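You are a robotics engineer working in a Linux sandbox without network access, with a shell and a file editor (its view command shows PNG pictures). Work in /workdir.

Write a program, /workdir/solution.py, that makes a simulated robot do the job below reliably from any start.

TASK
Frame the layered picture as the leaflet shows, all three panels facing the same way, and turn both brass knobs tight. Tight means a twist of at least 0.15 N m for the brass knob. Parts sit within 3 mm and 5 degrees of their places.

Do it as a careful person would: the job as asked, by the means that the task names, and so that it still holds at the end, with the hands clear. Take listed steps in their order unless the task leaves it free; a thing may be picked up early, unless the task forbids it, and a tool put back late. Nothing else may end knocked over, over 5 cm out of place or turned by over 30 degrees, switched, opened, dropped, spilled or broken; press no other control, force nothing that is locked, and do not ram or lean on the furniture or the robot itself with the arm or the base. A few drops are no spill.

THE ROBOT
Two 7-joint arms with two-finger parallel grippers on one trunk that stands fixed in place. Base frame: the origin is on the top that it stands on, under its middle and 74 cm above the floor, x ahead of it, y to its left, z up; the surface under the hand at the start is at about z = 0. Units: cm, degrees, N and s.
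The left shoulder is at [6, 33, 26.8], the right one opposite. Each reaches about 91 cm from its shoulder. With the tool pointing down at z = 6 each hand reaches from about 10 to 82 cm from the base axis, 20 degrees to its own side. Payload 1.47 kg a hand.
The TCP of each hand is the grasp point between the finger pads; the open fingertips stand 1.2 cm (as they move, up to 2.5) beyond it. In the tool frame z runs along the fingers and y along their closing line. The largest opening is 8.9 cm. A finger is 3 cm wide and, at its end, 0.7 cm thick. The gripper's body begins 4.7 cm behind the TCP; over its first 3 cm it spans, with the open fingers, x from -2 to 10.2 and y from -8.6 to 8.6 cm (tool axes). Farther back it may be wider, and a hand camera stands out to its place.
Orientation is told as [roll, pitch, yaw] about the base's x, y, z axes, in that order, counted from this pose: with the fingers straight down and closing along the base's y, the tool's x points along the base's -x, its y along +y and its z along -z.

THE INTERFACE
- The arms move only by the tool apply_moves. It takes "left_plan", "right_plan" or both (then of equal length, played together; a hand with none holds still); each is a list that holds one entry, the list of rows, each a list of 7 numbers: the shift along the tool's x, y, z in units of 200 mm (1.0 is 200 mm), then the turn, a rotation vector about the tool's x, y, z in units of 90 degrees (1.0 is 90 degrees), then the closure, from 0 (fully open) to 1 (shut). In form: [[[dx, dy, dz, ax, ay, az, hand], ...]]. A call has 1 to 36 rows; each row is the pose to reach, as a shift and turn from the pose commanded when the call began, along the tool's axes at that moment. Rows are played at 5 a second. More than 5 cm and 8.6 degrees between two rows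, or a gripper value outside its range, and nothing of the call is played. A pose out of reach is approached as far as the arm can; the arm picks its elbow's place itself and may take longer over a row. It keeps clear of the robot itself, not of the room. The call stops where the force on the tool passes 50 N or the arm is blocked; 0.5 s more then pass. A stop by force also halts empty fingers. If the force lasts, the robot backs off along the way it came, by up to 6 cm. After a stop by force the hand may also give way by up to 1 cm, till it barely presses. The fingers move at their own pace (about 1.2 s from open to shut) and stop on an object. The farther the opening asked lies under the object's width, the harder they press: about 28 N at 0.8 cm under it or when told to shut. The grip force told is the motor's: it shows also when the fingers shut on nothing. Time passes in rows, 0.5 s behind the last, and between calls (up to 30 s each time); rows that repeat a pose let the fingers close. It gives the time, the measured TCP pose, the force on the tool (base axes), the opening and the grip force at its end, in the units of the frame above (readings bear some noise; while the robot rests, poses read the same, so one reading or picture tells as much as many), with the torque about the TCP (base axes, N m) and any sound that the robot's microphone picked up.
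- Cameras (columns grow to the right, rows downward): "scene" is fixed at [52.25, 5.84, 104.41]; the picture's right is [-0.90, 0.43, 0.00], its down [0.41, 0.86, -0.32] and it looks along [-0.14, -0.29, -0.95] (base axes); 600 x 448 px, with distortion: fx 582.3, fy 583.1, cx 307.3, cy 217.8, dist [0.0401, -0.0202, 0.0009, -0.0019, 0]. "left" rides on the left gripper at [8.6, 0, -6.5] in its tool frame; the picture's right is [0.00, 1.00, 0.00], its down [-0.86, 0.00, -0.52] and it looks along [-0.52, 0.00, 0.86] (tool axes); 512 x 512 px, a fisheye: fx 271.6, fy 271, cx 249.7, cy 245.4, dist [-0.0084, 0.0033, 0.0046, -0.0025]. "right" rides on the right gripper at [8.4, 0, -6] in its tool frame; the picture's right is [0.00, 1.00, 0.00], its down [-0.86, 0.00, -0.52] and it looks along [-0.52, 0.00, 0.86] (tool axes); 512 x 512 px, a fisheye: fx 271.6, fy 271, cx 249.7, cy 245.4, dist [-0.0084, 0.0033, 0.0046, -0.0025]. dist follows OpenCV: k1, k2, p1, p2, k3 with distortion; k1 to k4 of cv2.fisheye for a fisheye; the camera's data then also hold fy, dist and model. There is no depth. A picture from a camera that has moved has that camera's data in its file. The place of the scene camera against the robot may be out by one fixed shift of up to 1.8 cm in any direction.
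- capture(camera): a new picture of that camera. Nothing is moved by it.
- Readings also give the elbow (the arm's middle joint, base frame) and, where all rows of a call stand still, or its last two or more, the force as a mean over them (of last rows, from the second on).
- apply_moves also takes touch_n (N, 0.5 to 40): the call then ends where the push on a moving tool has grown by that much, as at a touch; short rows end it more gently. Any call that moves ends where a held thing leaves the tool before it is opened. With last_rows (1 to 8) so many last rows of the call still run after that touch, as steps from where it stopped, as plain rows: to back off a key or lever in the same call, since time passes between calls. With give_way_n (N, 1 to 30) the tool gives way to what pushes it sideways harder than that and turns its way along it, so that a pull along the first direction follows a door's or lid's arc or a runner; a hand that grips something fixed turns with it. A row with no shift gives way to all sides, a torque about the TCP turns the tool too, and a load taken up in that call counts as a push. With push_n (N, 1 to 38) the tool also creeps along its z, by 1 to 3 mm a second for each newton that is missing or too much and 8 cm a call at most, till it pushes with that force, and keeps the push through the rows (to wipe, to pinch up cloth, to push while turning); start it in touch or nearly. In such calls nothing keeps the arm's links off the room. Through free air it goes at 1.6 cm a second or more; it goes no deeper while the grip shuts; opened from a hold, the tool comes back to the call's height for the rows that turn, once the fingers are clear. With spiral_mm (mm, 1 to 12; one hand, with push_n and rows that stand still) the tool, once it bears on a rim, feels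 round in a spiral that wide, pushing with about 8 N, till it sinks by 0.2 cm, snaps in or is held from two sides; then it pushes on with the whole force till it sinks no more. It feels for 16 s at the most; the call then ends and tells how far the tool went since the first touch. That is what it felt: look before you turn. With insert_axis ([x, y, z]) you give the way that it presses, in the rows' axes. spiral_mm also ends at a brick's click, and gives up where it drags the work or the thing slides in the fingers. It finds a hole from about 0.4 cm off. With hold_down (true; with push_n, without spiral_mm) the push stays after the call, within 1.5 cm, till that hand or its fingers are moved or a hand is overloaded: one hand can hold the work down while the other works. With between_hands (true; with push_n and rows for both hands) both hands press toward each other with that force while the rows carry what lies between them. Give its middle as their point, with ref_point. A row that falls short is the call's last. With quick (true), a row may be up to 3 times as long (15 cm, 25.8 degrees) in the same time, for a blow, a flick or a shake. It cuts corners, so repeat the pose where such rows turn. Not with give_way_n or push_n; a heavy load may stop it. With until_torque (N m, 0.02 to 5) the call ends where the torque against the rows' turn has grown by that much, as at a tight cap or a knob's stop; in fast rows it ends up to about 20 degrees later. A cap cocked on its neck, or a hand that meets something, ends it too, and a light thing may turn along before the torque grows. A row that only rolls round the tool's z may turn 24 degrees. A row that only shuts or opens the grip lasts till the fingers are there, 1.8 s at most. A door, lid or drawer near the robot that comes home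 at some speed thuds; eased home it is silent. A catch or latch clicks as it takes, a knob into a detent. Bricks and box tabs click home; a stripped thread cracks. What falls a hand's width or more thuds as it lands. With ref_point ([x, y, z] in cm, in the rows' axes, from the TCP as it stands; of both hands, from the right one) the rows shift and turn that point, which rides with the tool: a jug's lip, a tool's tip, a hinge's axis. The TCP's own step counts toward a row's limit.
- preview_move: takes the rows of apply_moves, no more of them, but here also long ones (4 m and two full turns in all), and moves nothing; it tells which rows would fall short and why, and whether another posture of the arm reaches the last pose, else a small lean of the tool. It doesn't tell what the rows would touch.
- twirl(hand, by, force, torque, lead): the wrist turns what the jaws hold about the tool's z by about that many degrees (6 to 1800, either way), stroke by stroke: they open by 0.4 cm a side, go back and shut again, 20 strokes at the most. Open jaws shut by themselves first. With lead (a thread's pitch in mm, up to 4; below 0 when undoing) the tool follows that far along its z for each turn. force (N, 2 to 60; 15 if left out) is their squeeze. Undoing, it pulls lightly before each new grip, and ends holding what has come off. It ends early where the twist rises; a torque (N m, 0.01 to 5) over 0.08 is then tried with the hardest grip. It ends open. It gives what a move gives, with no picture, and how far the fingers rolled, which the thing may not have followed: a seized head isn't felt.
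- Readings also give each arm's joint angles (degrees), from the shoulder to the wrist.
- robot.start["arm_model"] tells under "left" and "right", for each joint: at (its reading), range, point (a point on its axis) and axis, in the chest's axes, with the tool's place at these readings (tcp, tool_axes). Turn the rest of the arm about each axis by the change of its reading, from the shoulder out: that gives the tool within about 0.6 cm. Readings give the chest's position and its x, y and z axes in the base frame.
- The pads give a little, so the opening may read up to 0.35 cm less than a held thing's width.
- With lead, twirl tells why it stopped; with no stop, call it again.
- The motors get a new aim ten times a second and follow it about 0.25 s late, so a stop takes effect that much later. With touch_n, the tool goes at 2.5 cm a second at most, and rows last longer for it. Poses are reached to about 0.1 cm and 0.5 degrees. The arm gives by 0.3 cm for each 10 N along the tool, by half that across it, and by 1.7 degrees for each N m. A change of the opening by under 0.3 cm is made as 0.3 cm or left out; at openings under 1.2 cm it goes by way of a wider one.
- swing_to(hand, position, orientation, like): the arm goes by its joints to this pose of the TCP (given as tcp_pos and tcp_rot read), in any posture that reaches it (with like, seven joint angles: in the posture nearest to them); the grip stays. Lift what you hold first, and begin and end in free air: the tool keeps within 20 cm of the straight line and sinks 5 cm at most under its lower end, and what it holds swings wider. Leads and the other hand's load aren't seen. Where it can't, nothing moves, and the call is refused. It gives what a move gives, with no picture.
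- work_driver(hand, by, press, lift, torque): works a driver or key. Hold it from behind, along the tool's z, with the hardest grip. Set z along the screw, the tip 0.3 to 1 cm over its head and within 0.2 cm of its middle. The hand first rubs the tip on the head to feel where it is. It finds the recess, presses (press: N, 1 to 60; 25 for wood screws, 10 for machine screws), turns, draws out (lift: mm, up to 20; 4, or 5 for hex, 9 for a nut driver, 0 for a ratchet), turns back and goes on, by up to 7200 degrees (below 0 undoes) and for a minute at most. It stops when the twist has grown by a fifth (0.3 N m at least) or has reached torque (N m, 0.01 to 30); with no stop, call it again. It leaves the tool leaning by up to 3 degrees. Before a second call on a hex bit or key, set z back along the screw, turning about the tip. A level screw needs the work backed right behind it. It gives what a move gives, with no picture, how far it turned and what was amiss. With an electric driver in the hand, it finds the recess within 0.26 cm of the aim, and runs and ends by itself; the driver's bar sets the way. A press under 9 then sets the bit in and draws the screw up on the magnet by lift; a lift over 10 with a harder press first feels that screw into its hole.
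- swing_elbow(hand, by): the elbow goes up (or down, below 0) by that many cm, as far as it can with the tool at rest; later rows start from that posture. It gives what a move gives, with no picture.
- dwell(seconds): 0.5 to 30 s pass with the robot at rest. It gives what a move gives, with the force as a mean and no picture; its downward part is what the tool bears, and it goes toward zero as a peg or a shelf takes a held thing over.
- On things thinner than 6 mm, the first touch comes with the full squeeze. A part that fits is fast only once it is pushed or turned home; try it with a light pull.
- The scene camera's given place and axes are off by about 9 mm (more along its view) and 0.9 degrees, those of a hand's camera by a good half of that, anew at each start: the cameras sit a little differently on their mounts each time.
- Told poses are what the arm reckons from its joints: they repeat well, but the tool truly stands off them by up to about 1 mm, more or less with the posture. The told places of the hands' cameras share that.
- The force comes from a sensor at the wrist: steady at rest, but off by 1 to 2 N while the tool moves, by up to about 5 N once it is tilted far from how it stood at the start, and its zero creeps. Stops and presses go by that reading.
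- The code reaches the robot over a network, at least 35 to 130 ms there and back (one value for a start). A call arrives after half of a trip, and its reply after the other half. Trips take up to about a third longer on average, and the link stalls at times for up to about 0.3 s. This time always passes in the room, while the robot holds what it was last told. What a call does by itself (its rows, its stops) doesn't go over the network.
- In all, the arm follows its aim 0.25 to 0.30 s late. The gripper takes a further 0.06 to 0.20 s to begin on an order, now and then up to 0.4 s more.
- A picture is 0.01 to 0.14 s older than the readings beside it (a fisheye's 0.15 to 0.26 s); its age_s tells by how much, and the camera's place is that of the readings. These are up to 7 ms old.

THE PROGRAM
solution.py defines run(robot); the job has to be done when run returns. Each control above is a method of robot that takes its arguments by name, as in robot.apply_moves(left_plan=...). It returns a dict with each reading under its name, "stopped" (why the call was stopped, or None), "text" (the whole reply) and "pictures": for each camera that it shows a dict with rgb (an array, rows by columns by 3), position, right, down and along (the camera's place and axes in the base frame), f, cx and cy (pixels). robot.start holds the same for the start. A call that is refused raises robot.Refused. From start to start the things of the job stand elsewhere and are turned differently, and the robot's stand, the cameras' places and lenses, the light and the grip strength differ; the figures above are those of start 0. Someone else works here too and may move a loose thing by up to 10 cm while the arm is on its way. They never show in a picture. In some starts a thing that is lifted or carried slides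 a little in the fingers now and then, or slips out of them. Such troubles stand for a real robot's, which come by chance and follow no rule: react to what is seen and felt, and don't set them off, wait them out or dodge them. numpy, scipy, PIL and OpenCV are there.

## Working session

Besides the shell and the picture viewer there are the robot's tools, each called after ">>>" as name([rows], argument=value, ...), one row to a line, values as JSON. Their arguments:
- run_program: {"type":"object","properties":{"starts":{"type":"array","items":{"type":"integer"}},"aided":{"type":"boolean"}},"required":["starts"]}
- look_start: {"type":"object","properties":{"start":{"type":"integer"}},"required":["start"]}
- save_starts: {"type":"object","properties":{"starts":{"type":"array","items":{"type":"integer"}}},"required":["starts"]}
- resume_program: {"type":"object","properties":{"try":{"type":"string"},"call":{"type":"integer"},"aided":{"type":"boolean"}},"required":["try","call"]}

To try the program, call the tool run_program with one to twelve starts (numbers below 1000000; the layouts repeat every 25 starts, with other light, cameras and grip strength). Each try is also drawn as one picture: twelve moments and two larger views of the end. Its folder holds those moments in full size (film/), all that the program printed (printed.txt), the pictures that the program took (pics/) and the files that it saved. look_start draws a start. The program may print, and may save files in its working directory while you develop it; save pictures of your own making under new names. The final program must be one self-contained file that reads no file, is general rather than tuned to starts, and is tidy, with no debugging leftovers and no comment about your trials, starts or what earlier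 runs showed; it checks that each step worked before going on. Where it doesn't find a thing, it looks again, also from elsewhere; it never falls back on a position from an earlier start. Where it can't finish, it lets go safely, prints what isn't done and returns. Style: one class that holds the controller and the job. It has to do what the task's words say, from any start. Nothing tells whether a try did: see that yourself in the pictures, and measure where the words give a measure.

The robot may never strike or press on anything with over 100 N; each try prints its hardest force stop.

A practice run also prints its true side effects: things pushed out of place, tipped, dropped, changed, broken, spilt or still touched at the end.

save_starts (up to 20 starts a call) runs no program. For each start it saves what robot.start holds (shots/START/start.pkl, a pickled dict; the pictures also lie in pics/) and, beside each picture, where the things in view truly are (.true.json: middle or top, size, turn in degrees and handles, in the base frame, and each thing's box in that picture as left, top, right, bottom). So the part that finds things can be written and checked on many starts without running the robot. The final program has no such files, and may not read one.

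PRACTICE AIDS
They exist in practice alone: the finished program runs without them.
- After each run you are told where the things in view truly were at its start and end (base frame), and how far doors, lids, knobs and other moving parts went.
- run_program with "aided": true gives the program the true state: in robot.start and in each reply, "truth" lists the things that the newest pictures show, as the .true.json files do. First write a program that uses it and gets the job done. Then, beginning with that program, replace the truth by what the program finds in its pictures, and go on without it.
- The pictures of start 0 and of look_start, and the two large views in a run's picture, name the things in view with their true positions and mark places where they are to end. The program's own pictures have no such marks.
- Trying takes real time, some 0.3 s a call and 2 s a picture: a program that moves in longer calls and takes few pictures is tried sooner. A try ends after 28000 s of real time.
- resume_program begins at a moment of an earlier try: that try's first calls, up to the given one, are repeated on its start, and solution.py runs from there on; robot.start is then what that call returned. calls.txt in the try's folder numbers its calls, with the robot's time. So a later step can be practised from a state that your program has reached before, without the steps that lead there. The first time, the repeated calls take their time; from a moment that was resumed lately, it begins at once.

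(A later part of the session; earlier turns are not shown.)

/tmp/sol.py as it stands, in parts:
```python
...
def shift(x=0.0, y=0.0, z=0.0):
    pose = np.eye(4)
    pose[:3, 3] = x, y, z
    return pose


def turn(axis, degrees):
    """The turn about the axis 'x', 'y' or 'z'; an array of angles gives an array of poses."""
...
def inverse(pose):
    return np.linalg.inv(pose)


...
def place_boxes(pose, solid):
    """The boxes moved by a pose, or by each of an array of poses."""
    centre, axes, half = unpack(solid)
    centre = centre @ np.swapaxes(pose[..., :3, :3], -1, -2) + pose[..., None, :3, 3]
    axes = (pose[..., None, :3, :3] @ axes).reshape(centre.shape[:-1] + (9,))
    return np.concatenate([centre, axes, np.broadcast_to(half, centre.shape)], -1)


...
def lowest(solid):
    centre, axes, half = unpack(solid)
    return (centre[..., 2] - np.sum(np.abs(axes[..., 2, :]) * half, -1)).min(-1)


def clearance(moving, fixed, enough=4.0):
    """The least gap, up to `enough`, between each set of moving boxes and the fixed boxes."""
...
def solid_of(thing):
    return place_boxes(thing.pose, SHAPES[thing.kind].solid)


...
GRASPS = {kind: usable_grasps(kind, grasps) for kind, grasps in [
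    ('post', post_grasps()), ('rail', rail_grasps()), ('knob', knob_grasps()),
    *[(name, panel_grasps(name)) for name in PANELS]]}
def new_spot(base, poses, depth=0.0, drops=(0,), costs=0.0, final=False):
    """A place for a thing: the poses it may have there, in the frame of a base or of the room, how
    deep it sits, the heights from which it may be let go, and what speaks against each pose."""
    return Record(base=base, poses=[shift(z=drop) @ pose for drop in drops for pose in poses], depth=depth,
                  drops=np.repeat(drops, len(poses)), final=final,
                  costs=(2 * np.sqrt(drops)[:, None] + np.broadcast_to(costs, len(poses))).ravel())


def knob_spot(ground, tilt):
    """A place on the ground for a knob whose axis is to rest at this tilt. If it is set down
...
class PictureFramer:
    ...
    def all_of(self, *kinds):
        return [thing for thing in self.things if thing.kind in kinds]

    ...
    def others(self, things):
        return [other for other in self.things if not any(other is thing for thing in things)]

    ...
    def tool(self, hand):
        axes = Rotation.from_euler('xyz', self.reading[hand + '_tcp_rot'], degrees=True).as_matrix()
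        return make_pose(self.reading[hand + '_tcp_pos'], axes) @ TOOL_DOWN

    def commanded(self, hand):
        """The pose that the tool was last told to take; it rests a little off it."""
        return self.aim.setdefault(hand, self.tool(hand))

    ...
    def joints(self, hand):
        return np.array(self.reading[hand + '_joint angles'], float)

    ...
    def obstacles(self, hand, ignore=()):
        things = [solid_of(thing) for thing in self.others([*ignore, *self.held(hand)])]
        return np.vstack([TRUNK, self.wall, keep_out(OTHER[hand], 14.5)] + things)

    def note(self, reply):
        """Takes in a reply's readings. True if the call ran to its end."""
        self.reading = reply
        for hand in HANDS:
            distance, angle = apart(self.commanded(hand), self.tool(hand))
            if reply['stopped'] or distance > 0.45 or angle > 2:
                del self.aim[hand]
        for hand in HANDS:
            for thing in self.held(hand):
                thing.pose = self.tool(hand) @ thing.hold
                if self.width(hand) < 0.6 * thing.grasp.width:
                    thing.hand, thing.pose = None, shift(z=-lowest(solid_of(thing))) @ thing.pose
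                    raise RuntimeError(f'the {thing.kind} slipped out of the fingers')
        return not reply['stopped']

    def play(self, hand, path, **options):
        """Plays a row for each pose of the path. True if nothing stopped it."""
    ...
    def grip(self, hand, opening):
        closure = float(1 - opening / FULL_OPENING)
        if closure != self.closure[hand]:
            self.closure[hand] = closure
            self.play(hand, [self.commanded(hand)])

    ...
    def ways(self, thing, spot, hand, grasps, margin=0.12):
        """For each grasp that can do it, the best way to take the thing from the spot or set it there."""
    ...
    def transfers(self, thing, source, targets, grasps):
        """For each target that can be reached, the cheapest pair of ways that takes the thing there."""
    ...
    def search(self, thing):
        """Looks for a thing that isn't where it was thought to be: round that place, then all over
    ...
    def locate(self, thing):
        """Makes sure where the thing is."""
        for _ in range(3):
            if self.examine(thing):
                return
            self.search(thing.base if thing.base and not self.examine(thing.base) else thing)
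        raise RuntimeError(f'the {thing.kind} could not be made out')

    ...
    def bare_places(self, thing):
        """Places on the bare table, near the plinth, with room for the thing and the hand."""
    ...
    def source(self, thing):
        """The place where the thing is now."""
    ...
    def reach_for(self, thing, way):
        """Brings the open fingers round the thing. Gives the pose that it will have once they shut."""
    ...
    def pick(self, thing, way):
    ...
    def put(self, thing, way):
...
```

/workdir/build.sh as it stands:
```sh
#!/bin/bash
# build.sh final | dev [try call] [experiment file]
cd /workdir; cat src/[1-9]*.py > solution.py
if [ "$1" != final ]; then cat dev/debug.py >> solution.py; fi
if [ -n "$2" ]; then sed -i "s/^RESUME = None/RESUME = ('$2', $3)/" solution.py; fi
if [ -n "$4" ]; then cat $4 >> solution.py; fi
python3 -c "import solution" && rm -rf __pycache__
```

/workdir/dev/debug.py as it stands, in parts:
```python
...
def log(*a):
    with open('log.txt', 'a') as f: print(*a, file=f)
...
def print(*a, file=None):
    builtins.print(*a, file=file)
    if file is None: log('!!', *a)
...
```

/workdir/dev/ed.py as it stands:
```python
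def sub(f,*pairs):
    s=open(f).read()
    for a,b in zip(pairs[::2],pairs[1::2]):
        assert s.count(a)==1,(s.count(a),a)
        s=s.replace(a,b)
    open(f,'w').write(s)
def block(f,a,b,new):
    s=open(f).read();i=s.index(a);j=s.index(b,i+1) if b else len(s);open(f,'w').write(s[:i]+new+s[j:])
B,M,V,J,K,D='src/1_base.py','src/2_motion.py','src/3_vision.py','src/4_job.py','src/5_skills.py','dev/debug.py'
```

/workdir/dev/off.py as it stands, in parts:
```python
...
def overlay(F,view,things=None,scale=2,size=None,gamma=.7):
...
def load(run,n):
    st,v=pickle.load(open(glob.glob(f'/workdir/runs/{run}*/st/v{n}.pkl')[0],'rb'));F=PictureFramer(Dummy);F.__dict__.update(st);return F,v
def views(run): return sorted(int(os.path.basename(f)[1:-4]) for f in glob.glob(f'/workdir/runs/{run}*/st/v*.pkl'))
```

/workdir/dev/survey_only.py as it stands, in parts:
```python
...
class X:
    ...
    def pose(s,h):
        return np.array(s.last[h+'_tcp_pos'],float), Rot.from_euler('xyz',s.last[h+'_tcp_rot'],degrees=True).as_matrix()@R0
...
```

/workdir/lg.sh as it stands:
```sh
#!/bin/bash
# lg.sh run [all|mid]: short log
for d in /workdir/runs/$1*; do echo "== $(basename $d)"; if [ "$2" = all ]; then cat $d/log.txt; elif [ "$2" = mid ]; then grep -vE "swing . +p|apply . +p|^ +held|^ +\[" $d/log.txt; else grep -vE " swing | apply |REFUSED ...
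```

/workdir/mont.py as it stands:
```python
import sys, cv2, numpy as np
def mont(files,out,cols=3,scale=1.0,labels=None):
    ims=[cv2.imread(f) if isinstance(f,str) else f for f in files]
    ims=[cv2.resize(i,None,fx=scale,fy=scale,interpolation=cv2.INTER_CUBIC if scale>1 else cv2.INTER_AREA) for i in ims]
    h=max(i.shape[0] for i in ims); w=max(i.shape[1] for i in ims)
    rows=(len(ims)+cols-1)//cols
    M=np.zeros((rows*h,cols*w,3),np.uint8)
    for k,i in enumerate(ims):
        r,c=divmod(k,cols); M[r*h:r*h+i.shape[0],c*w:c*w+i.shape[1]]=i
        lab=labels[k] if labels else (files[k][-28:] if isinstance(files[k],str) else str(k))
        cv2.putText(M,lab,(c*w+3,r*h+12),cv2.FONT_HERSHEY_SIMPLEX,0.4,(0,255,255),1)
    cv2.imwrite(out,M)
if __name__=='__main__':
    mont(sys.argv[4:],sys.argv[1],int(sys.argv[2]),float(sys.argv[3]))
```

```bash
cd /workdir && d=$(ls -d runs/* | tail -1); echo $d; grep -E "RESULT" $d/log.txt | sed -E 's/ +/ /g'
```

```text
runs/028_start404
RESULT start [-27.6 -23.1 2.3 137.6 1. 65.5 104.1] [0.2, -29.72, 55.8] [0.0, 0.0, 50.0]
RESULT 30 [-27.6 -23. 2.3 137.5 0.9 65.5 104. ] [0.3, -29.79, 55.8] [0.0, 0.0, 50.0] 0.0 0 43.3 the jaws are shut, and hold nothing
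RESULT 60 [-27.6 -23. 2.3 137.5 0.9 65.5 104. ] [0.3, -29.79, 55.8] [0.0, 0.0, 50.0] 0.0 0 45.4 the jaws are shut, and hold nothing
RESULT 100 [-27.6 -23. 2.3 137.5 0.9 65.5 104. ] [0.3, -29.79, 55.8] [0.0, 0.0, 50.0] 0.0 0 47.5 the jaws are shut, and hold nothing
RESULT 160 [-27.6 -23. 2.3 137.5 0.9 65.5 104. ] [0.3, -29.79, 55.8] [0.0, 0.0, 50.0] 0.0 0 49.5 the jaws are shut, and hold nothing
RESULT 160 [-27.6 -23. 2.3 137.5 0.9 65.5 104. ] [0.3, -29.79, 55.8] [0.0, 0.0, 50.0] 0.0 0 51.6 the jaws are shut, and hold nothing
RESULT 320 [-27.6 -23. 2.3 137.5 0.9 65.5 104. ] [0.3, -29.79, 55.8] [0.0, 0.0, 50.0] 0.0 0 53.7 the jaws are shut, and hold nothing
RESULT start [-25.5 -23.1 0.3 137.6 0.2 65.5 -55.4] [-0.01, -30.11, 55.81] [0.0, 0.0, -149.9]
RESULT 30 [-25.5 -23.1 0.3 137.6 0.2 65.5 -55.4] [-0.01, -30.11, 55.81] [0.0, 0.0, -149.9] 0.0 0 62.2 the jaws are shut, and hold nothing
RESULT 60 [-25.5 -23.1 0.3 137.6 0.2 65.5 -55.4] [-0.01, -30.11, 55.81] [0.0, 0.0, -149.9] 0.0 0 64.3 the jaws are shut, and hold nothing
RESULT 100 [-25.5 -23.1 0.3 137.6 0.2 65.5 -55.4] [-0.01, -30.11, 55.81] [0.0, 0.0, -149.9] 0.0 0 66.4 the jaws are shut, and hold nothing
RESULT 160 [-25.5 -23.1 0.3 137.6 0.2 65.5 -55.4] [-0.01, -30.11, 55.81] [0.0, 0.0, -149.9] 0.0 0 68.5 the jaws are shut, and hold nothing
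RESULT 160 [-25.5 -23.1 0.3 137.6 0.2 65.5 -55.4] [-0.01, -30.11, 55.81] [0.0, 0.0, -149.9] 0.0 0 70.6 the jaws are shut, and hold nothing
RESULT 320 [-25.5 -23.1 0.3 137.6 0.2 65.5 -55.4] [-0.01, -30.11, 55.81] [0.0, 0.0, -149.9] 0.0 0 72.7 the jaws are shut, and hold nothing
RESULT start [-45.6 -48.4 3.2 158.6 2.7 69.6 95.7] [-6.7, -19.6, 50.2] [-0.1, -0.2, 39.9]
RESULT 30 [-45.6 -48.4 3.2 158.5 2.7 69.7 95.7] [-6.7, -19.6, 50.2] [-0.1, -0.2, 39.9] 0.0 0 80.7 the jaws are shut, and hold nothing
RESULT 60 [-45.6 -48.4 3.2 158.5 2.7 69.7 95.7] [-6.7, -19.6, 50.2] [-0.1, -0.2, 39.9] 0.0 0 82.8 the jaws are shut, and hold nothing
RESULT 100 [-45.6 -48.4 3.2 158.5 2.7 69.7 95.7] [-6.7, -19.6, 50.2] [-0.1, -0.2, 39.9] 0.0 0 84.9 the jaws are shut, and hold nothing
RESULT 160 [-45.6 -48.4 3.2 158.5 2.7 69.7 95.7] [-6.7, -19.6, 50.2] [-0.1, -0.2, 39.9] 0.0 0 87.0 the jaws are shut, and hold nothing
RESULT 160 [-45.6 -48.4 3.2 158.5 2.7 69.7 95.7] [-6.7, -19.6, 50.2] [-0.1, -0.2, 39.9] 0.0 0 89.1 the jaws are shut, and hold nothing
RESULT 320 [-45.6 -48.4 3.2 158.5 2.7 69.7 95.7] [-6.7, -19.6, 50.2] [-0.1, -0.2, 39.9] 0.0 0 91.2 the jaws are shut, and hold nothing
```

```bash
cd /workdir && cat > dev/e7.py <<'EOF'
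def experiment(F):
    h='right';t=min(F.all_of('knob'),key=lambda t:t.pose[0,3]);F.locate(t)
    src=F.source(t);W=[w for p in src.poses for w in F.ways(t,new_spot(t,[p]),h,GRASPS['knob'][:1])]
    w=min(W,key=lambda w:w.cost+abs(w.joints[6]-104)/20);F.reach_for(t,w)
    def show(*a): log('RESULT',*a,F.joints(h),F.reading['right_elbow'],F.reading['right_tcp_rot'][2],F.reading.get('fingers rolled'),F.reading.get('strokes'),F.reading['time_s'],F.reading['stopped'])
    show('start')
    for by in (30,60,100,100,100,160,160,160,320,480,800):
        F.note(F.robot.twirl(hand=h,by=by,force=20,torque=.25,lead=0.01));show(by)
    F.aim[h],F.closure[h]=F.tool(h),None;F.grip(h,3.9)
    for a in (-100,100,-100,100,-100,100):
        s=F.commanded(h);F.play(h,[s@turn('z',a*k/5) for k in range(1,6)]);show('rows',a)
EOF
./build.sh dev 027_start404 29 dev/e7.py
```

```text
(no output)
```

>>> resume_program(try="027_start404", call=29, aided=false)

```text
start 404: the program ran to its end; ended at 62 s after 20 calls; force stops 0; side effects: none; picture: runs/029_start404/film.png
truly, at the start (base frame, cm): picture plinth middle [39.4, -35.4, 1.4], turned 165.0 degrees; frame post middle [67.8, -69.1, 1.8], turned 116.0 degrees; frame post middle [51.2, -52.3, 1.8], turned -45.0 degrees; frame rail middle [46.0, -71.0, 1.5], turned 128.0 degrees; meadow panel middle [17.0, -21.5, 3.7], turned -43.0 degrees; hills panel middle [13.5, -25.3, 5.4], turned -43.0 degrees; sky panel middle [20.6, -17.7, 7.2], turned -43.0 degrees; brass knob middle [45.8, -58.8, 2.0], turned 124.0 degrees; brass knob middle [55.5, -60.1, 2.0], turned -46.0 degrees; leaflet middle [44.3, -6.7, 13.3], turned -44.0 degrees; moulding board middle [56.5, -64.7, 1.3], turned -45.0 degrees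; panel rack middle [17.0, -21.5, 1.2], turned -43.0 degrees
truly, at the end (base frame, cm): picture plinth middle [39.4, -35.4, 1.4], turned 165.0 degrees; frame post middle [67.8, -69.1, 1.8], turned 116.0 degrees; frame post middle [51.2, -52.3, 1.8], turned -45.0 degrees; frame rail middle [46.0, -71.0, 1.5], turned 128.0 degrees; meadow panel middle [17.0, -21.5, 3.7], turned -43.0 degrees; hills panel middle [13.5, -25.3, 5.4], turned -43.0 degrees; sky panel middle [20.6, -17.7, 7.2], turned -43.0 degrees; brass knob middle [45.8, -58.8, 2.0], turned 124.0 degrees; brass knob middle [55.5, -60.1, 2.0], turned -46.0 degrees; moulding board middle [56.5, -64.7, 1.3], turned -45.0 degrees; leaflet middle [44.3, -6.7, 13.3], turned -44.0 degrees
ValueError: min() iterable argument is empty
done 0 calls 49 pics 6 real 48 cpu 3
```

```bash
cd /workdir && d=$(ls -d runs/* | tail -1); echo $d; grep -E "RESULT" $d/log.txt | sed -E 's/ +/ /g'
```

```text
runs/029_start404
```

```bash
cd /workdir && python3 - <<'EOF'
exec(open('/workdir/dev/ed.py').read())
sub('dev/e7.py',"t=min(F.all_of('knob'),key=lambda t:t.pose[0,3]);F.locate(t)","""t=max(F.all_of('knob'),key=lambda t:t.pose[0,3]);F.locate(t)
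    T=F.transfers(t,F.source(t),[knob_spot(shift(34,-50),0)],GRASPS['knob'])[0];F.pick(t,T.pick);F.put(t,T.put);F.locate(t)""")
EOF
./build.sh dev 027_start404 29 dev/e7.py
```

```text
(no output)
```

>>> resume_program(try="027_start404", call=29, aided=false)

```text
start 404: the program ran to its end; ended at 399 s after 68 calls; force stops 0; side effects: none; picture: runs/030_start404/film.png
truly, at the start (base frame, cm): picture plinth middle [39.4, -35.4, 1.4], turned 165.0 degrees; frame post middle [67.8, -69.1, 1.8], turned 116.0 degrees; frame post middle [51.2, -52.3, 1.8], turned -45.0 degrees; frame rail middle [46.0, -71.0, 1.5], turned 128.0 degrees; meadow panel middle [17.0, -21.5, 3.7], turned -43.0 degrees; hills panel middle [13.5, -25.3, 5.4], turned -43.0 degrees; sky panel middle [20.6, -17.7, 7.2], turned -43.0 degrees; brass knob middle [45.8, -58.8, 2.0], turned 124.0 degrees; brass knob middle [55.5, -60.1, 2.0], turned -46.0 degrees; leaflet middle [44.3, -6.7, 13.3], turned -44.0 degrees; moulding board middle [56.5, -64.7, 1.3], turned -45.0 degrees; panel rack middle [17.0, -21.5, 1.2], turned -43.0 degrees
truly, at the end (base frame, cm): picture plinth middle [39.4, -35.4, 1.4], turned 165.0 degrees; frame post middle [67.8, -69.1, 1.8], turned 116.0 degrees; frame post middle [51.2, -52.3, 1.8], turned -45.0 degrees; frame rail middle [46.0, -71.0, 1.5], turned 128.0 degrees; meadow panel middle [17.0, -21.5, 3.7], turned -43.0 degrees; hills panel middle [13.5, -25.3, 5.4], turned -43.0 degrees; sky panel middle [20.6, -17.7, 7.2], turned -43.0 degrees; brass knob middle [45.8, -58.8, 2.0], turned 124.0 degrees; brass knob middle [34.0, -49.6, 1.2], turned -23.0 degrees; moulding board middle [56.5, -64.7, 1.3],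 turned -45.0 degrees; panel rack middle [17.0, -21.5, 1.2], turned -43.0 degrees; leaflet middle [44.3, -6.7, 13.3], turned -44.0 degrees
```

```bash
cd /workdir && d=$(ls -d runs/* | tail -1); echo $d; grep -E "RESULT" $d/log.txt | sed -E 's/ +/ /g'
```

```text
runs/030_start404
RESULT start [-65.2 -0.7 34.2 158.5 1. 21.9 144.1] [10.4, -35.4, 56.2] 4.1 None None 121.2 None
RESULT 30 [-61.7 -0.6 30.7 158.5 1. 21.8 119.1] [10.39, -35.51, 56.1] 29.0 30.0 1 133.8 None
RESULT 60 [-57.6 -0.5 26.6 158.5 0.4 21.7 118.9] [10.39, -35.51, 56.1] 29.8 60.0 2 148.2 None
RESULT 100 [-50.8 -0.6 20. 158.8 -0.3 21.2 99.5] [10.32, -35.41, 56.19] 49.9 100.0 3 169.9 None
RESULT 100 [-47.2 -0.5 16.3 158.7 -0.6 21.2 140. ] [10.33, -35.48, 56.1] 9.6 100.0 2 184.0 None
RESULT 100 [-42.2 -0.4 11.2 158.5 -0.9 21.6 120.4] [10.3, -35.61, 56.11] 29.5 100.0 2 205.5 None
RESULT 160 [-36. -0.2 5.1 158.4 -0.2 21.5 99.5] [10.41, -35.59, 56.09] 49.7 160.0 3 228.7 None
RESULT 160 [-32.4 -0.4 1.4 158.6 -0.5 21.5 139.7] [10.3, -35.61, 56.08] 9.8 160.0 2 244.9 None
RESULT 160 [-28.3 -0.1 -2.7 158.2 -0.9 22. 119.7] [10.41, -35.69, 56.1] 30.1 160.0 3 269.1 None
RESULT 320 [-22.9 -0.4 -7.9 158.6 -0.8 21.6 80.5] [10.29, -35.6, 56.1] 69.5 320.0 3 296.8 None
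RESULT 480 [-18.7 -0.6 -12. 159.1 -0.7 20.9 20.3] [10.2, -35.58, 56.19] 129.6 480.0 4 336.0 None
RESULT 800 [-18.5 -1. -12.1 159.3 -1. 20.7 101.3] [10.01, -35.5, 56.2] 49.1 800.0 6 388.4 None
RESULT rows -100 [-16.6 -1. -14. 159.3 -1.2 21. 1. ] [10.01, -35.5, 56.2] 149.4 None None 390.8 None
RESULT rows 100 [-18.5 -0.7 -12.3 158.9 -0.8 21.3 101. ] [10.2, -35.61, 56.21] 49.0 None None 392.5 None
RESULT rows -100 [-16.7 -0.8 -13.9 159.1 -1.5 21.1 1.5] [10.08, -35.6, 56.19] 149.2 None None 394.1 None
RESULT rows 100 [-18.3 -0.9 -12.4 159.3 -1.1 20.8 101.3] [10.1, -35.51, 56.19] 49.0 None None 395.7 None
RESULT rows -100 [-16.4 -0.9 -14.2 159.1 -1. 21. 0.9] [10.1, -35.51, 56.19] 149.5 None None 397.3 None
RESULT rows 100 [-18.1 -0.9 -12.5 159.3 -1.4 20.8 101.7] [10.1, -35.51, 56.19] 49.0 None None 398.9 None
```

```bash
cd /workdir && ls runs/027_start404/film; grep -A12 "#395 refresh plinth" runs/027_start404/log.txt | grep -v held | cut -c1-150; python3 - <<'EOF'
import cv2,glob,numpy as np
fs=sorted(glob.glob('runs/027_start404/film/*'))[-3:-1]
cv2.imwrite('v/a.png',np.hstack([cv2.imread(f) for f in fs]))
EOF
```

```text
00_0s.png
01_49s.png
02_72s.png
03_108s.png
04_136s.png
05_194s.png
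06_243s.png
07_344s.png
08_440s.png
09_645s.png
10_810s.png
11_954s.png
  #395 refresh plinth True m0.66 seen138 [-0.02 -0.01 -0.01 -0.   -0.   -0.07] err[-0.   -0.01  0.02] tilt 0.1/0
   #396 t774 apply r  p[ 29.96 -32.93  21.35] F[ 0.1  0.2 -0.5] w2.56  
   #397 t775 apply r  p[ 29.99 -32.94  20.99] F[ 0.1  0.2 -0.5] w2.56  
   #398 t777 apply r {'touch_n': 3} p[ 29.99 -32.96  20.43] F[ 0.1 -0.3  0.4] w2.56  STOP stopped in row 7 (right hand): touch
   #399 t778 apply r  p[ 30.01 -32.93  20.43] F[ 0.2 -1.5  2.2] w2.56  
   #400 t810 twirl r {'by': 1800, 'force': 20, 'torque': 0.25, 'lead': 1.0} p[ 30.02 -32.78  20.28] F[ 3.  -1.4 -4.8] w2.48  STOP the arm was blocked 
       ['the right upper arm leant on something, up to 322 N', 'hardest press of base, trunk or arm so far: 322 N', 'stops so far: 1', "stopped: the a
   #401 t811 apply r  p[ 30.02 -32.8   20.25] F[-0.1  0.   0.5] w3.92   hardest press of base, trunk or arm so far=322 N stops so far=1
   #402 t815 apply r  p[ 30.02 -33.02  20.47] F[-0.2 -0.1  0.5] w3.92   hardest press of base, trunk or arm so far=322 N stops so far=1
   #403 t877 twirl r {'by': 1800, 'force': 20, 'torque': 0.25, 'lead': 1.0} p[ 30.05 -32.92  20.1 ] F[ 0.  -0.2  0.3] w3.92   hardest press of base, t
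```

View /workdir/v/a.png

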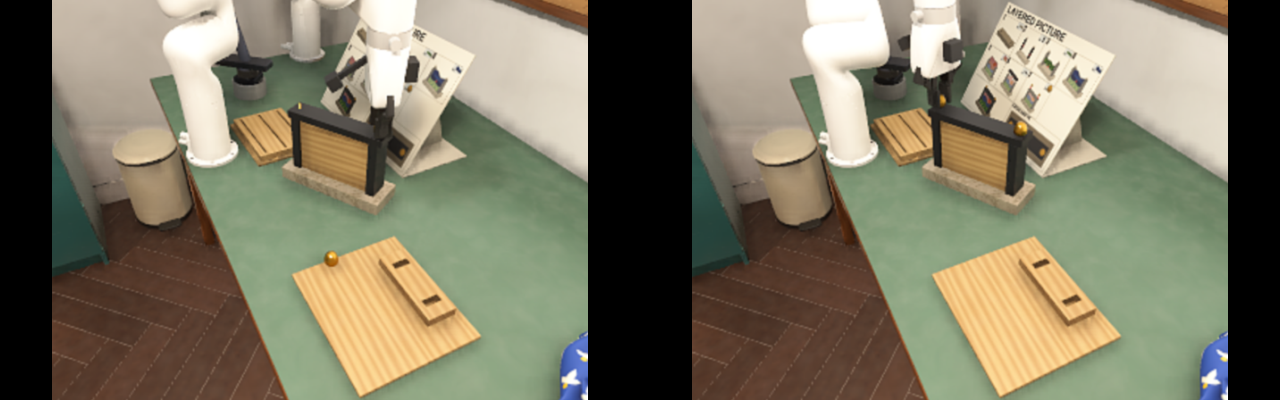

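```bash
cd /workdir && ./lg.sh 027_start400 all | grep -B14 -A3 "slipped out" | grep -v held | cut -c1-150;./lg.sh 027_start410 all | grep -B12 -A12 "slipped out" | grep -v held | cut -c1-150; for s in 402 413; do ./lg.sh 027_start$s all | grep -v held | grep -B3 -A1 "slipped out" | cut -c1-120; done; cat > dev/t9.py <<'EOF'
exec(open('/workdir/dev/off.py').read())
import re
ims=[]
for r in ('027_start400','027_start410'):
    L=open(f'/workdir/runs/{r}/log.txt').read();n0=int(re.search(r'#(\d+)',L[L.index('slipped out'):])[1])
    for n in [n for n in views(r) if n>n0][:2]:
        F,v=load(r,n);ims.append(overlay(F,v,F.all_of('plinth'),1.3))
cv2.imwrite('/workdir/v/a.png',np.vstack([np.hstack(ims[:2]),np.hstack(ims[2:])]))
EOF
python3 dev/t9.py
```

```text
 #135 pick meadow right cost3.2 lean8 [2. 22. -1. 106. -4. 59. -112.] grasp [3.75 0 4.24] [0 0 -1.]
 #136 t191 apply r p[61.62 -36.88 14.63] F[-1. -.3 .1] w1.32 
 #137 t194 swing r p[58.1 -33.44 16.35] F[-.4 0 -.2] w1.32 
 #138 t195 apply r p[58.12 -33.41 11.41] F[-.2 0 .1] w1.32 
 #140 ref rack m0.64 seen243 [.07 -.02 .02 .01 -.01 .16] err[.14 .12 .04] tilt .0/0
 #141 t197 apply r p[57.77 -33.49 11.37] F[-.5 0 0] w1.32 
 #142 t201 apply r {'touch_n': 5} p[57.68 -33.52 5.32] F[-.3 -.1 .2] w1.32 
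 #143 t202 apply r p[57.65 -33.52 5.29] F[-1. -.2 .3] w0.41 
 #144 t204 apply r {'touch_n': 15} p[57.63 -33.5 7.35] F[-.4 -.1 -.1] w0.41 
 #145 t205 apply r p[57.64 -33.54 11.39] F[-.2 0 0] w0.49 
 #145 put meadow final=True cost1.5 lean0 [38. -17. -5. 131. -1. 65. -23.]
!! Trying again: the meadow slipped out of the fingers.
 #147 t208 swing r p[62.34 -42.76 19.01] F[.2 .8 .4] w0.0 
 #150 t212 swing r p[67.57 -50.33 9.66] F[-.2 0 -.3] w0.0 
 #153 t215 apply r p[67.59 -50.08 14.64] F[-.1 .1 -.3] w0.0 
 #54 t82 apply r {'touch_n': 5} p[61.29 -50.8 3.4] F[.2 -.4 -.1] w6.0 
 #55 t84 apply r p[61.3 -50.79 3.41] F[.5 -.3 .2] w4.63 
 #56 t85 apply r {'touch_n': 15} p[61.3 -50.77 4.05] F[.2 -.1 -1.2] w4.63 
 #57 t86 apply r p[63.1 -51.34 9.7] F[.1 -.1 -1.6] w4.63 
 #57 put post final=True cost2.0 lean75 [45. 24. -46. 130 -20 98. 152.]
 #58 put post final=True cost2.0 lean75 [45. 24. -45. 130 -20 99. 152.]
 #59 t91 swing r p[26.86 -45.03 20.57] F[.6 -.1 -.4] w0.0 
!! Trying again: the post slipped out of the fingers.
 #60 t92 apply r p[26.9 -45.01 25.58] F[.1 -.7 .2] w0.0 
 #61 t94 swing r p[32.42 -33.67 21.54] F[.3 -.3 0] w0.0 
 #64 t97 swing r p[26.48 -53.6 22.47] F[.4 -.1 -.2] w0.0 
 #66 examine post False m0.03 lead1.4 [25.17 -46.02 8.31] err[-37.83 6.78 7.31] tilt .2/90
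 #67 t100 swing r p[20.96 -59.09 20.74] F[.1 -.3 .1] w0.0 
 #70 t104 swing r p[39.36 -27.68 17.81] F[-.3 -.3 -.2] w0.0 
 #72 find_again post 2 [62.81 -52.63 1.14] err[-.19 .17 .14] tilt 92.2/90
 #73 t107 swing r p[53.36 -45.92 9.22] F[.2 -.2 0] w0.0 
 #76 t111 swing r p[69.53 -36.6 7.32] F[.1 -.1 -.5] w0.0 
 #78 examine post m0.73 lead28.8 [62.96 -52.76 .98] err[-.04 .04 -.02] tilt 90.2/90
!! Trying again: no way was found to take hold of the post.
 #79 t114 swing r p[70.41 -37.31 7.06] F[-.1 -.2 0] w0.0 
 #396 t784 apply r {'touch_n': 5} p[68.08 -71.27 3.89] F[.2 .1 -.2] w3.84 
 #397 t785 apply r p[68.08 -71.27 3.91] F[.4 0 .2] w2.55 
 #398 t786 apply r {'touch_n': 15} p[68.04 -71.25 4.54] F[.3 .1 -1.1] w2.55 
!! Trying again: the knob slipped out of the fingers.
 #400 t789 swing r p[55.74 -71.39 8.63] F[.4 .1 .1] w0.0 
 #341 t570 apply r p[30.11 -7.72 14.99] F[-.3 -.3 -.6] w2.49 
 #342 t572 swing r p[48.6 -14.08 10.03] F[-.4 -.4 -1.1] w2.49 
 #344 ref knob m0.41 seen10 [.06 .01 -.01 .02 0 0] err[-.02 .12 -.07] tilt 14.9/11
!! Trying again: the knob slipped out of the fingers.
 #346 t576 swing r p[55.62 -13.28 8.19] F[-.1 -.2 -.3] w0.0 
--
 #404 t673 apply r {'touch_n': 5} p[49.17 -14.28 2.86] F[0 0 -.4] w3.92 
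 #405 t674 apply r p[49.18 -14.29 2.87] F[.3 .1 -.2] w2.52 
 #406 t675 apply r {'touch_n': 15} p[49.14 -14.29 3.59] F[-.2 -.2 -1.5] w2.52 
!! Trying again: the knob slipped out of the fingers.
 #408 t678 swing r p[48.29 -16.35 9.04] F[-.3 0 -.8] w0.0 
```

View /workdir/v/a.png

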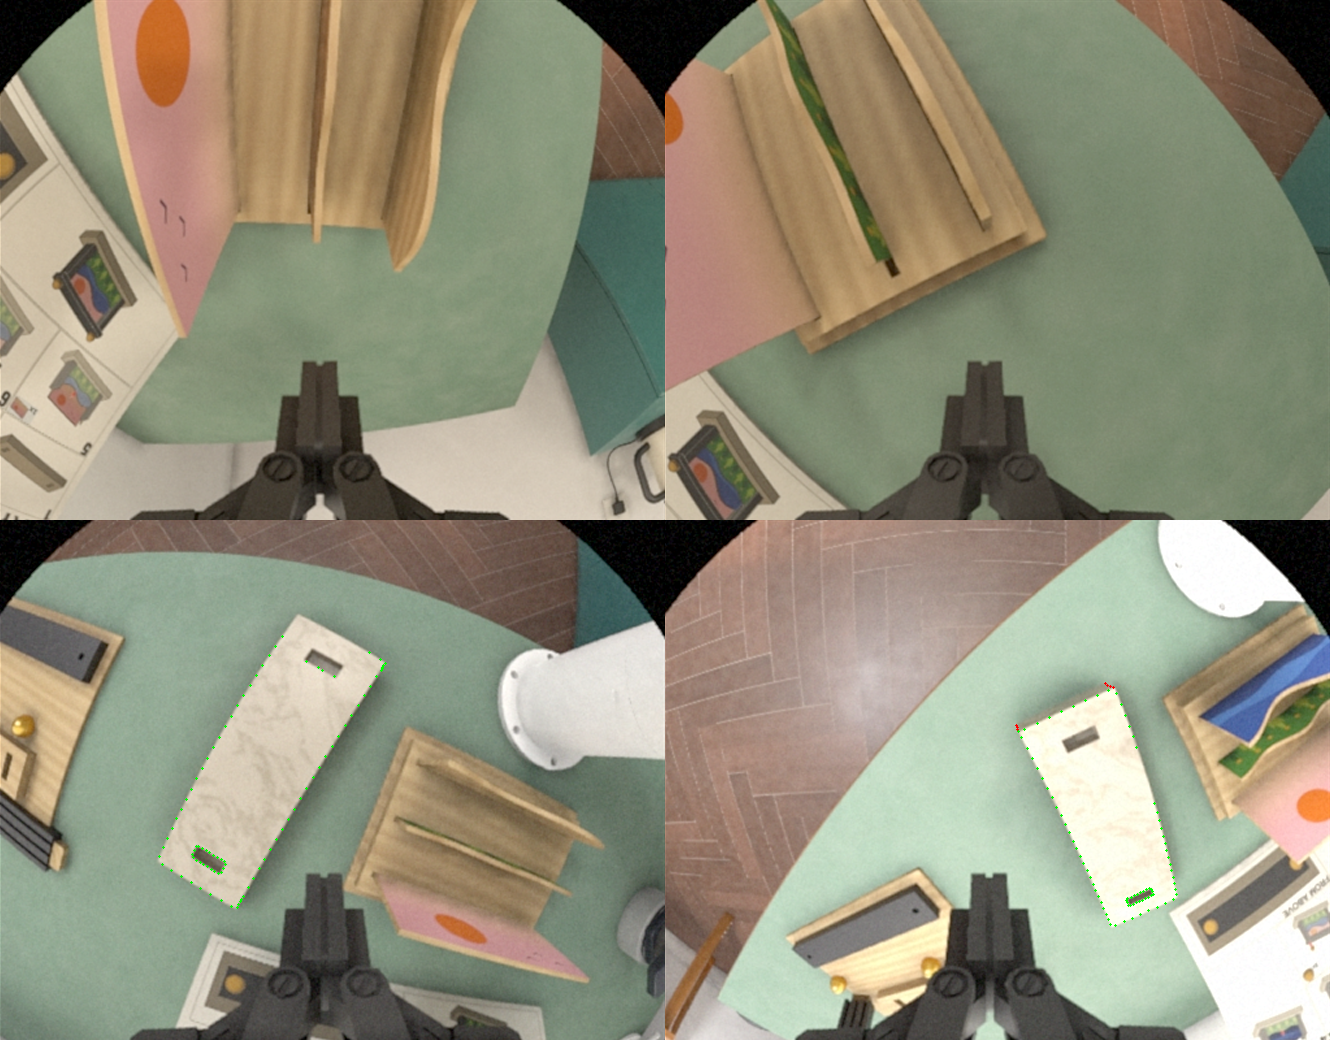

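```bash
cd /workdir && cat > dev/t9.py <<'EOF'
exec(open('/workdir/dev/off.py').read())
F,v=load('027_start410',84);t=min(F.all_of('post'),key=lambda t:t.pose[2,2]);b=F.all_of('board')[0]
print(inverse(b.pose)@t.pose)
G=GRASPS['post'];S=np.array([place_boxes(t.pose@g.pose,g.solid) for g in G]);c=np.minimum(clearance(S,F.obstacles('right',[t])),lowest(S))
for i in np.argsort(-c)[:8]: print(c[i].round(2),G[i].pose[:3,2],G[i].pose[:3,3],[(u.kind,clearance(S[i:i+1],solid_of(u))[0].round(2)) for u in F.others([t]) if clearance(S[i:i+1],solid_of(u))[0]<1],lowest(S[i:i+1]))
print(len(F.ways(t,F.source(t),'right',G)),F.bare_places(t))
cv2.imwrite('/workdir/v/a.png',overlay(F,v,None,1.5))
EOF
python3 dev/t9.py; for s in 402 408; do ./lg.sh 027_start$s all | grep -v held | grep -B9 -A0 "not grasped" | cut -c1-150; done;  ./lg.sh 027_start413 all | grep -B16 -A0 "stuck" | cut -c1-150;./lg.sh 027_start402 all | grep -v held | grep -B12 -A3 "no free way" | cut -c1-150
```

```text
[[  0.     0.     1.   -14.39]
 [ -0.02  -1.     0.    13.24]
 [  1.    -0.02  -0.     0.81]
 [  0.     0.     0.     1.  ]]
-0.58 [-0.97  0.    0.26] [2.14 0.   5.48] [('board', np.float64(-0.58))] [0.22]
-0.58 [-0.97  0.    0.26] [ 2.14 -0.    5.48] [('board', np.float64(-0.58))] [0.22]
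-0.59 [-1.  0.  0.] [ 1.83 -0.    6.  ] [('board', np.float64(-0.59))] [0.21]
-0.59 [-1.  0. -0.] [1.83 0.   6.  ] [('board', np.float64(-0.59))] [0.21]
-0.86 [-0.5   0.   -0.87] [ 1.96 -0.   13.55] [('board', np.float64(-0.86))] [0.19]
-0.86 [-0.71  0.   -0.71] [ 2.21 -0.   12.51] [('board', np.float64(-0.86))] [0.19]
-0.86 [-0.71  0.   -0.71] [ 2.21  0.   12.51] [('board', np.float64(-0.86))] [-0.5]
-0.87 [-0.5   0.   -0.87] [ 1.96 -0.   11.55] [('board', np.float64(-0.87))] [0.2]
0 [array([ 66. , -32.5]), array([58. ,  3.5])]
 #324 pick knob right cost0.7 lean0 [-30 29. -2. 99. 1. 52. 56.] grasp [0 0 1.6] [0 0 -1.]
 #325 t523 apply r p[46.36 -65.55 12.39] F[-.1 .1 .4] w3.91 
 #326 t525 swing r p[55.36 -63.68 10.31] F[0 .2 0] w3.91 
 #328 ref knob m0.69 seen15 [-.04 .03 0 0 0 0] err[-.01 .1 .01] tilt .0/0
 #329 t527 apply r p[55.37 -63.69 10.31] F[0 .1 0] w3.91 
 #330 t531 apply r {'touch_n': 5} p[55.42 -63.71 3.65] F[.2 .2 .2] w3.91 
 #331 t532 apply r p[55.42 -63.71 3.65] F[0 .1 .2] w0.0 
 #332 t533 apply r p[55.42 -63.72 3.64] F[0 0 .2] w4.0 
 #333 t535 apply r p[55.44 -63.7 10.41] F[.1 0 .3] w4.0 
!! Trying again: the knob was not grasped.
 #321 examine knob m0.69 lead0.0 [49.08 -55.35 2.1] err[.08 .05 .1] tilt .0/0
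 #321 pick knob right cost0.6 lean0 [-26. 13. -2. 123. 1. 44. 88.] grasp [0 0 1.6] [0 0 -1.]
 #322 t656 swing r p[49.07 -55.39 10.4] F[.8 -.5 .5] w3.92 
 #324 ref knob m0.70 seen15 [-.12 .02 0 0 0 -.15] err[.01 -.06 .1] tilt .0/0
 #325 t658 apply r p[48.99 -55.44 10.39] F[1. -.5 .4] w3.92 
 #326 t662 apply r {'touch_n': 5} p[48.99 -55.42 3.69] F[1. -.2 .4] w3.92 
 #327 t663 apply r p[48.99 -55.42 3.69] F[1. -.2 .4] w0.0 
 #328 t665 apply r p[48.99 -55.42 3.69] F[1.2 -.1 .4] w3.99 
 #329 t666 apply r p[48.98 -55.49 10.4] F[1. -.1 .4] w3.99 
!! Trying again: the knob was not grasped.
 #218 ref hills m0.64 seen63 [.02 .09 0 .18 .01 .33] err[-.14 .15 .02] tilt .7/0
 #218 ref plinth m0.75 seen119 [.06 -.01 0 .01 0 -.09] err[.06 .04 -.01] tilt .0/0
 #219 t332 apply r p[41.22 -26.77 24.51] F[-.5 .2 -.5] w0.41 
 held err[-.12 .09 .02] tilt .3/0
 held err[-.12 .1 .05] tilt .3/0
 #221 ref plinth m0.75 seen115 [-.01 -.01 0 .01 0 -.04] err[.08 .04 -.01] tilt .0/0
 #222 t334 apply r p[41.22 -26.76 24.54] F[-.5 .3 -.6] w0.41 
 held err[-.12 .1 .05] tilt .3/0
 #223 t335 apply r p[41.71 -27.1 24.75] F[-.3 .2 -.4] w0.41 
 held err[-.11 .09 .03] tilt 4.9/5
 #224 t343 apply r {'touch_n': 2.5} p[41.27 -26.8 22.85] F[-.9 0 -.7] w0.41 
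 held err[-.27 .18 .37] tilt .3/4
 #225 t349 apply r {'touch_n': 5} p[41.13 -26.73 14.94] F[-2.1 .8 -.4] w0.41 STOP row 29: touch
 held err[-.24 .18 .4] tilt .4/3
 #226 t353 apply r p[41.23 -26.76 28.61] F[-.4 -.1 -.9] w0.41 
 held err[-.2 .21 .31] tilt .4/4
!! Trying again: the hills stuck on its way in.
 #189 swing_to REFUSED it found no way there; nothing moved [8. -44. 31. 154. -160 -73. 64.] [11. -22. 21.]
 #190 t300 apply r p[12.36 -15.94 24.49] F[.2 -.3 0] w1.29 
 #190 swing_to REFUSED it found no way there; nothing moved [7. -39. 36. 159. -157. -63. 64.] [11. -22. 16.]
 #190 swing_to REFUSED it found no way there; nothing moved [7. -45. 26. 139. -165. -89. 64.] [11. -22. 31.]
 #191 t301 swing r p[11.62 -18.85 27.32] F[0 .1 .1] w1.29 
 #191 swing_to REFUSED it found no way there; nothing moved [7. -45. 26. 139. -165. -89. 64.] [11. -22. 31.]
 #192 t302 swing r p[11.44 -14.35 30.27] F[0 .1 .1] w1.29 
 #192 swing_to REFUSED it found no way there; nothing moved [7. -45. 26. 139. -165. -89. 64.] [11. -22. 31.]
 #193 t304 swing r p[11.15 -18.12 30.05] F[0 -.1 .2] w1.29 
 #193 swing_to REFUSED it found no way there; nothing moved [7. -45. 26. 139. -165. -89. 64.] [11. -22. 31.]
 #193 swing_to REFUSED it found no way there; nothing moved [0 -56. 31. 150 -148. -87. 76.] [7. -18. 25.]
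 #193 swing_to REFUSED it found no way there; nothing moved [5. -50 27. 145. -153. -85. 68.] [9. -18. 28.]
!! Trying again: no free way was found for the right arm.
 #194 t307 swing r p[36.43 -2.97 44.64] F[.4 .3 -.3] w1.29 
 #195 t309 swing r p[38.56 -18.17 31.7] F[.5 0 -.4] w1.29 
 #196 t311 swing r p[15.92 -22.82 18.34] F[.1 -.2 .2] w1.29 
```

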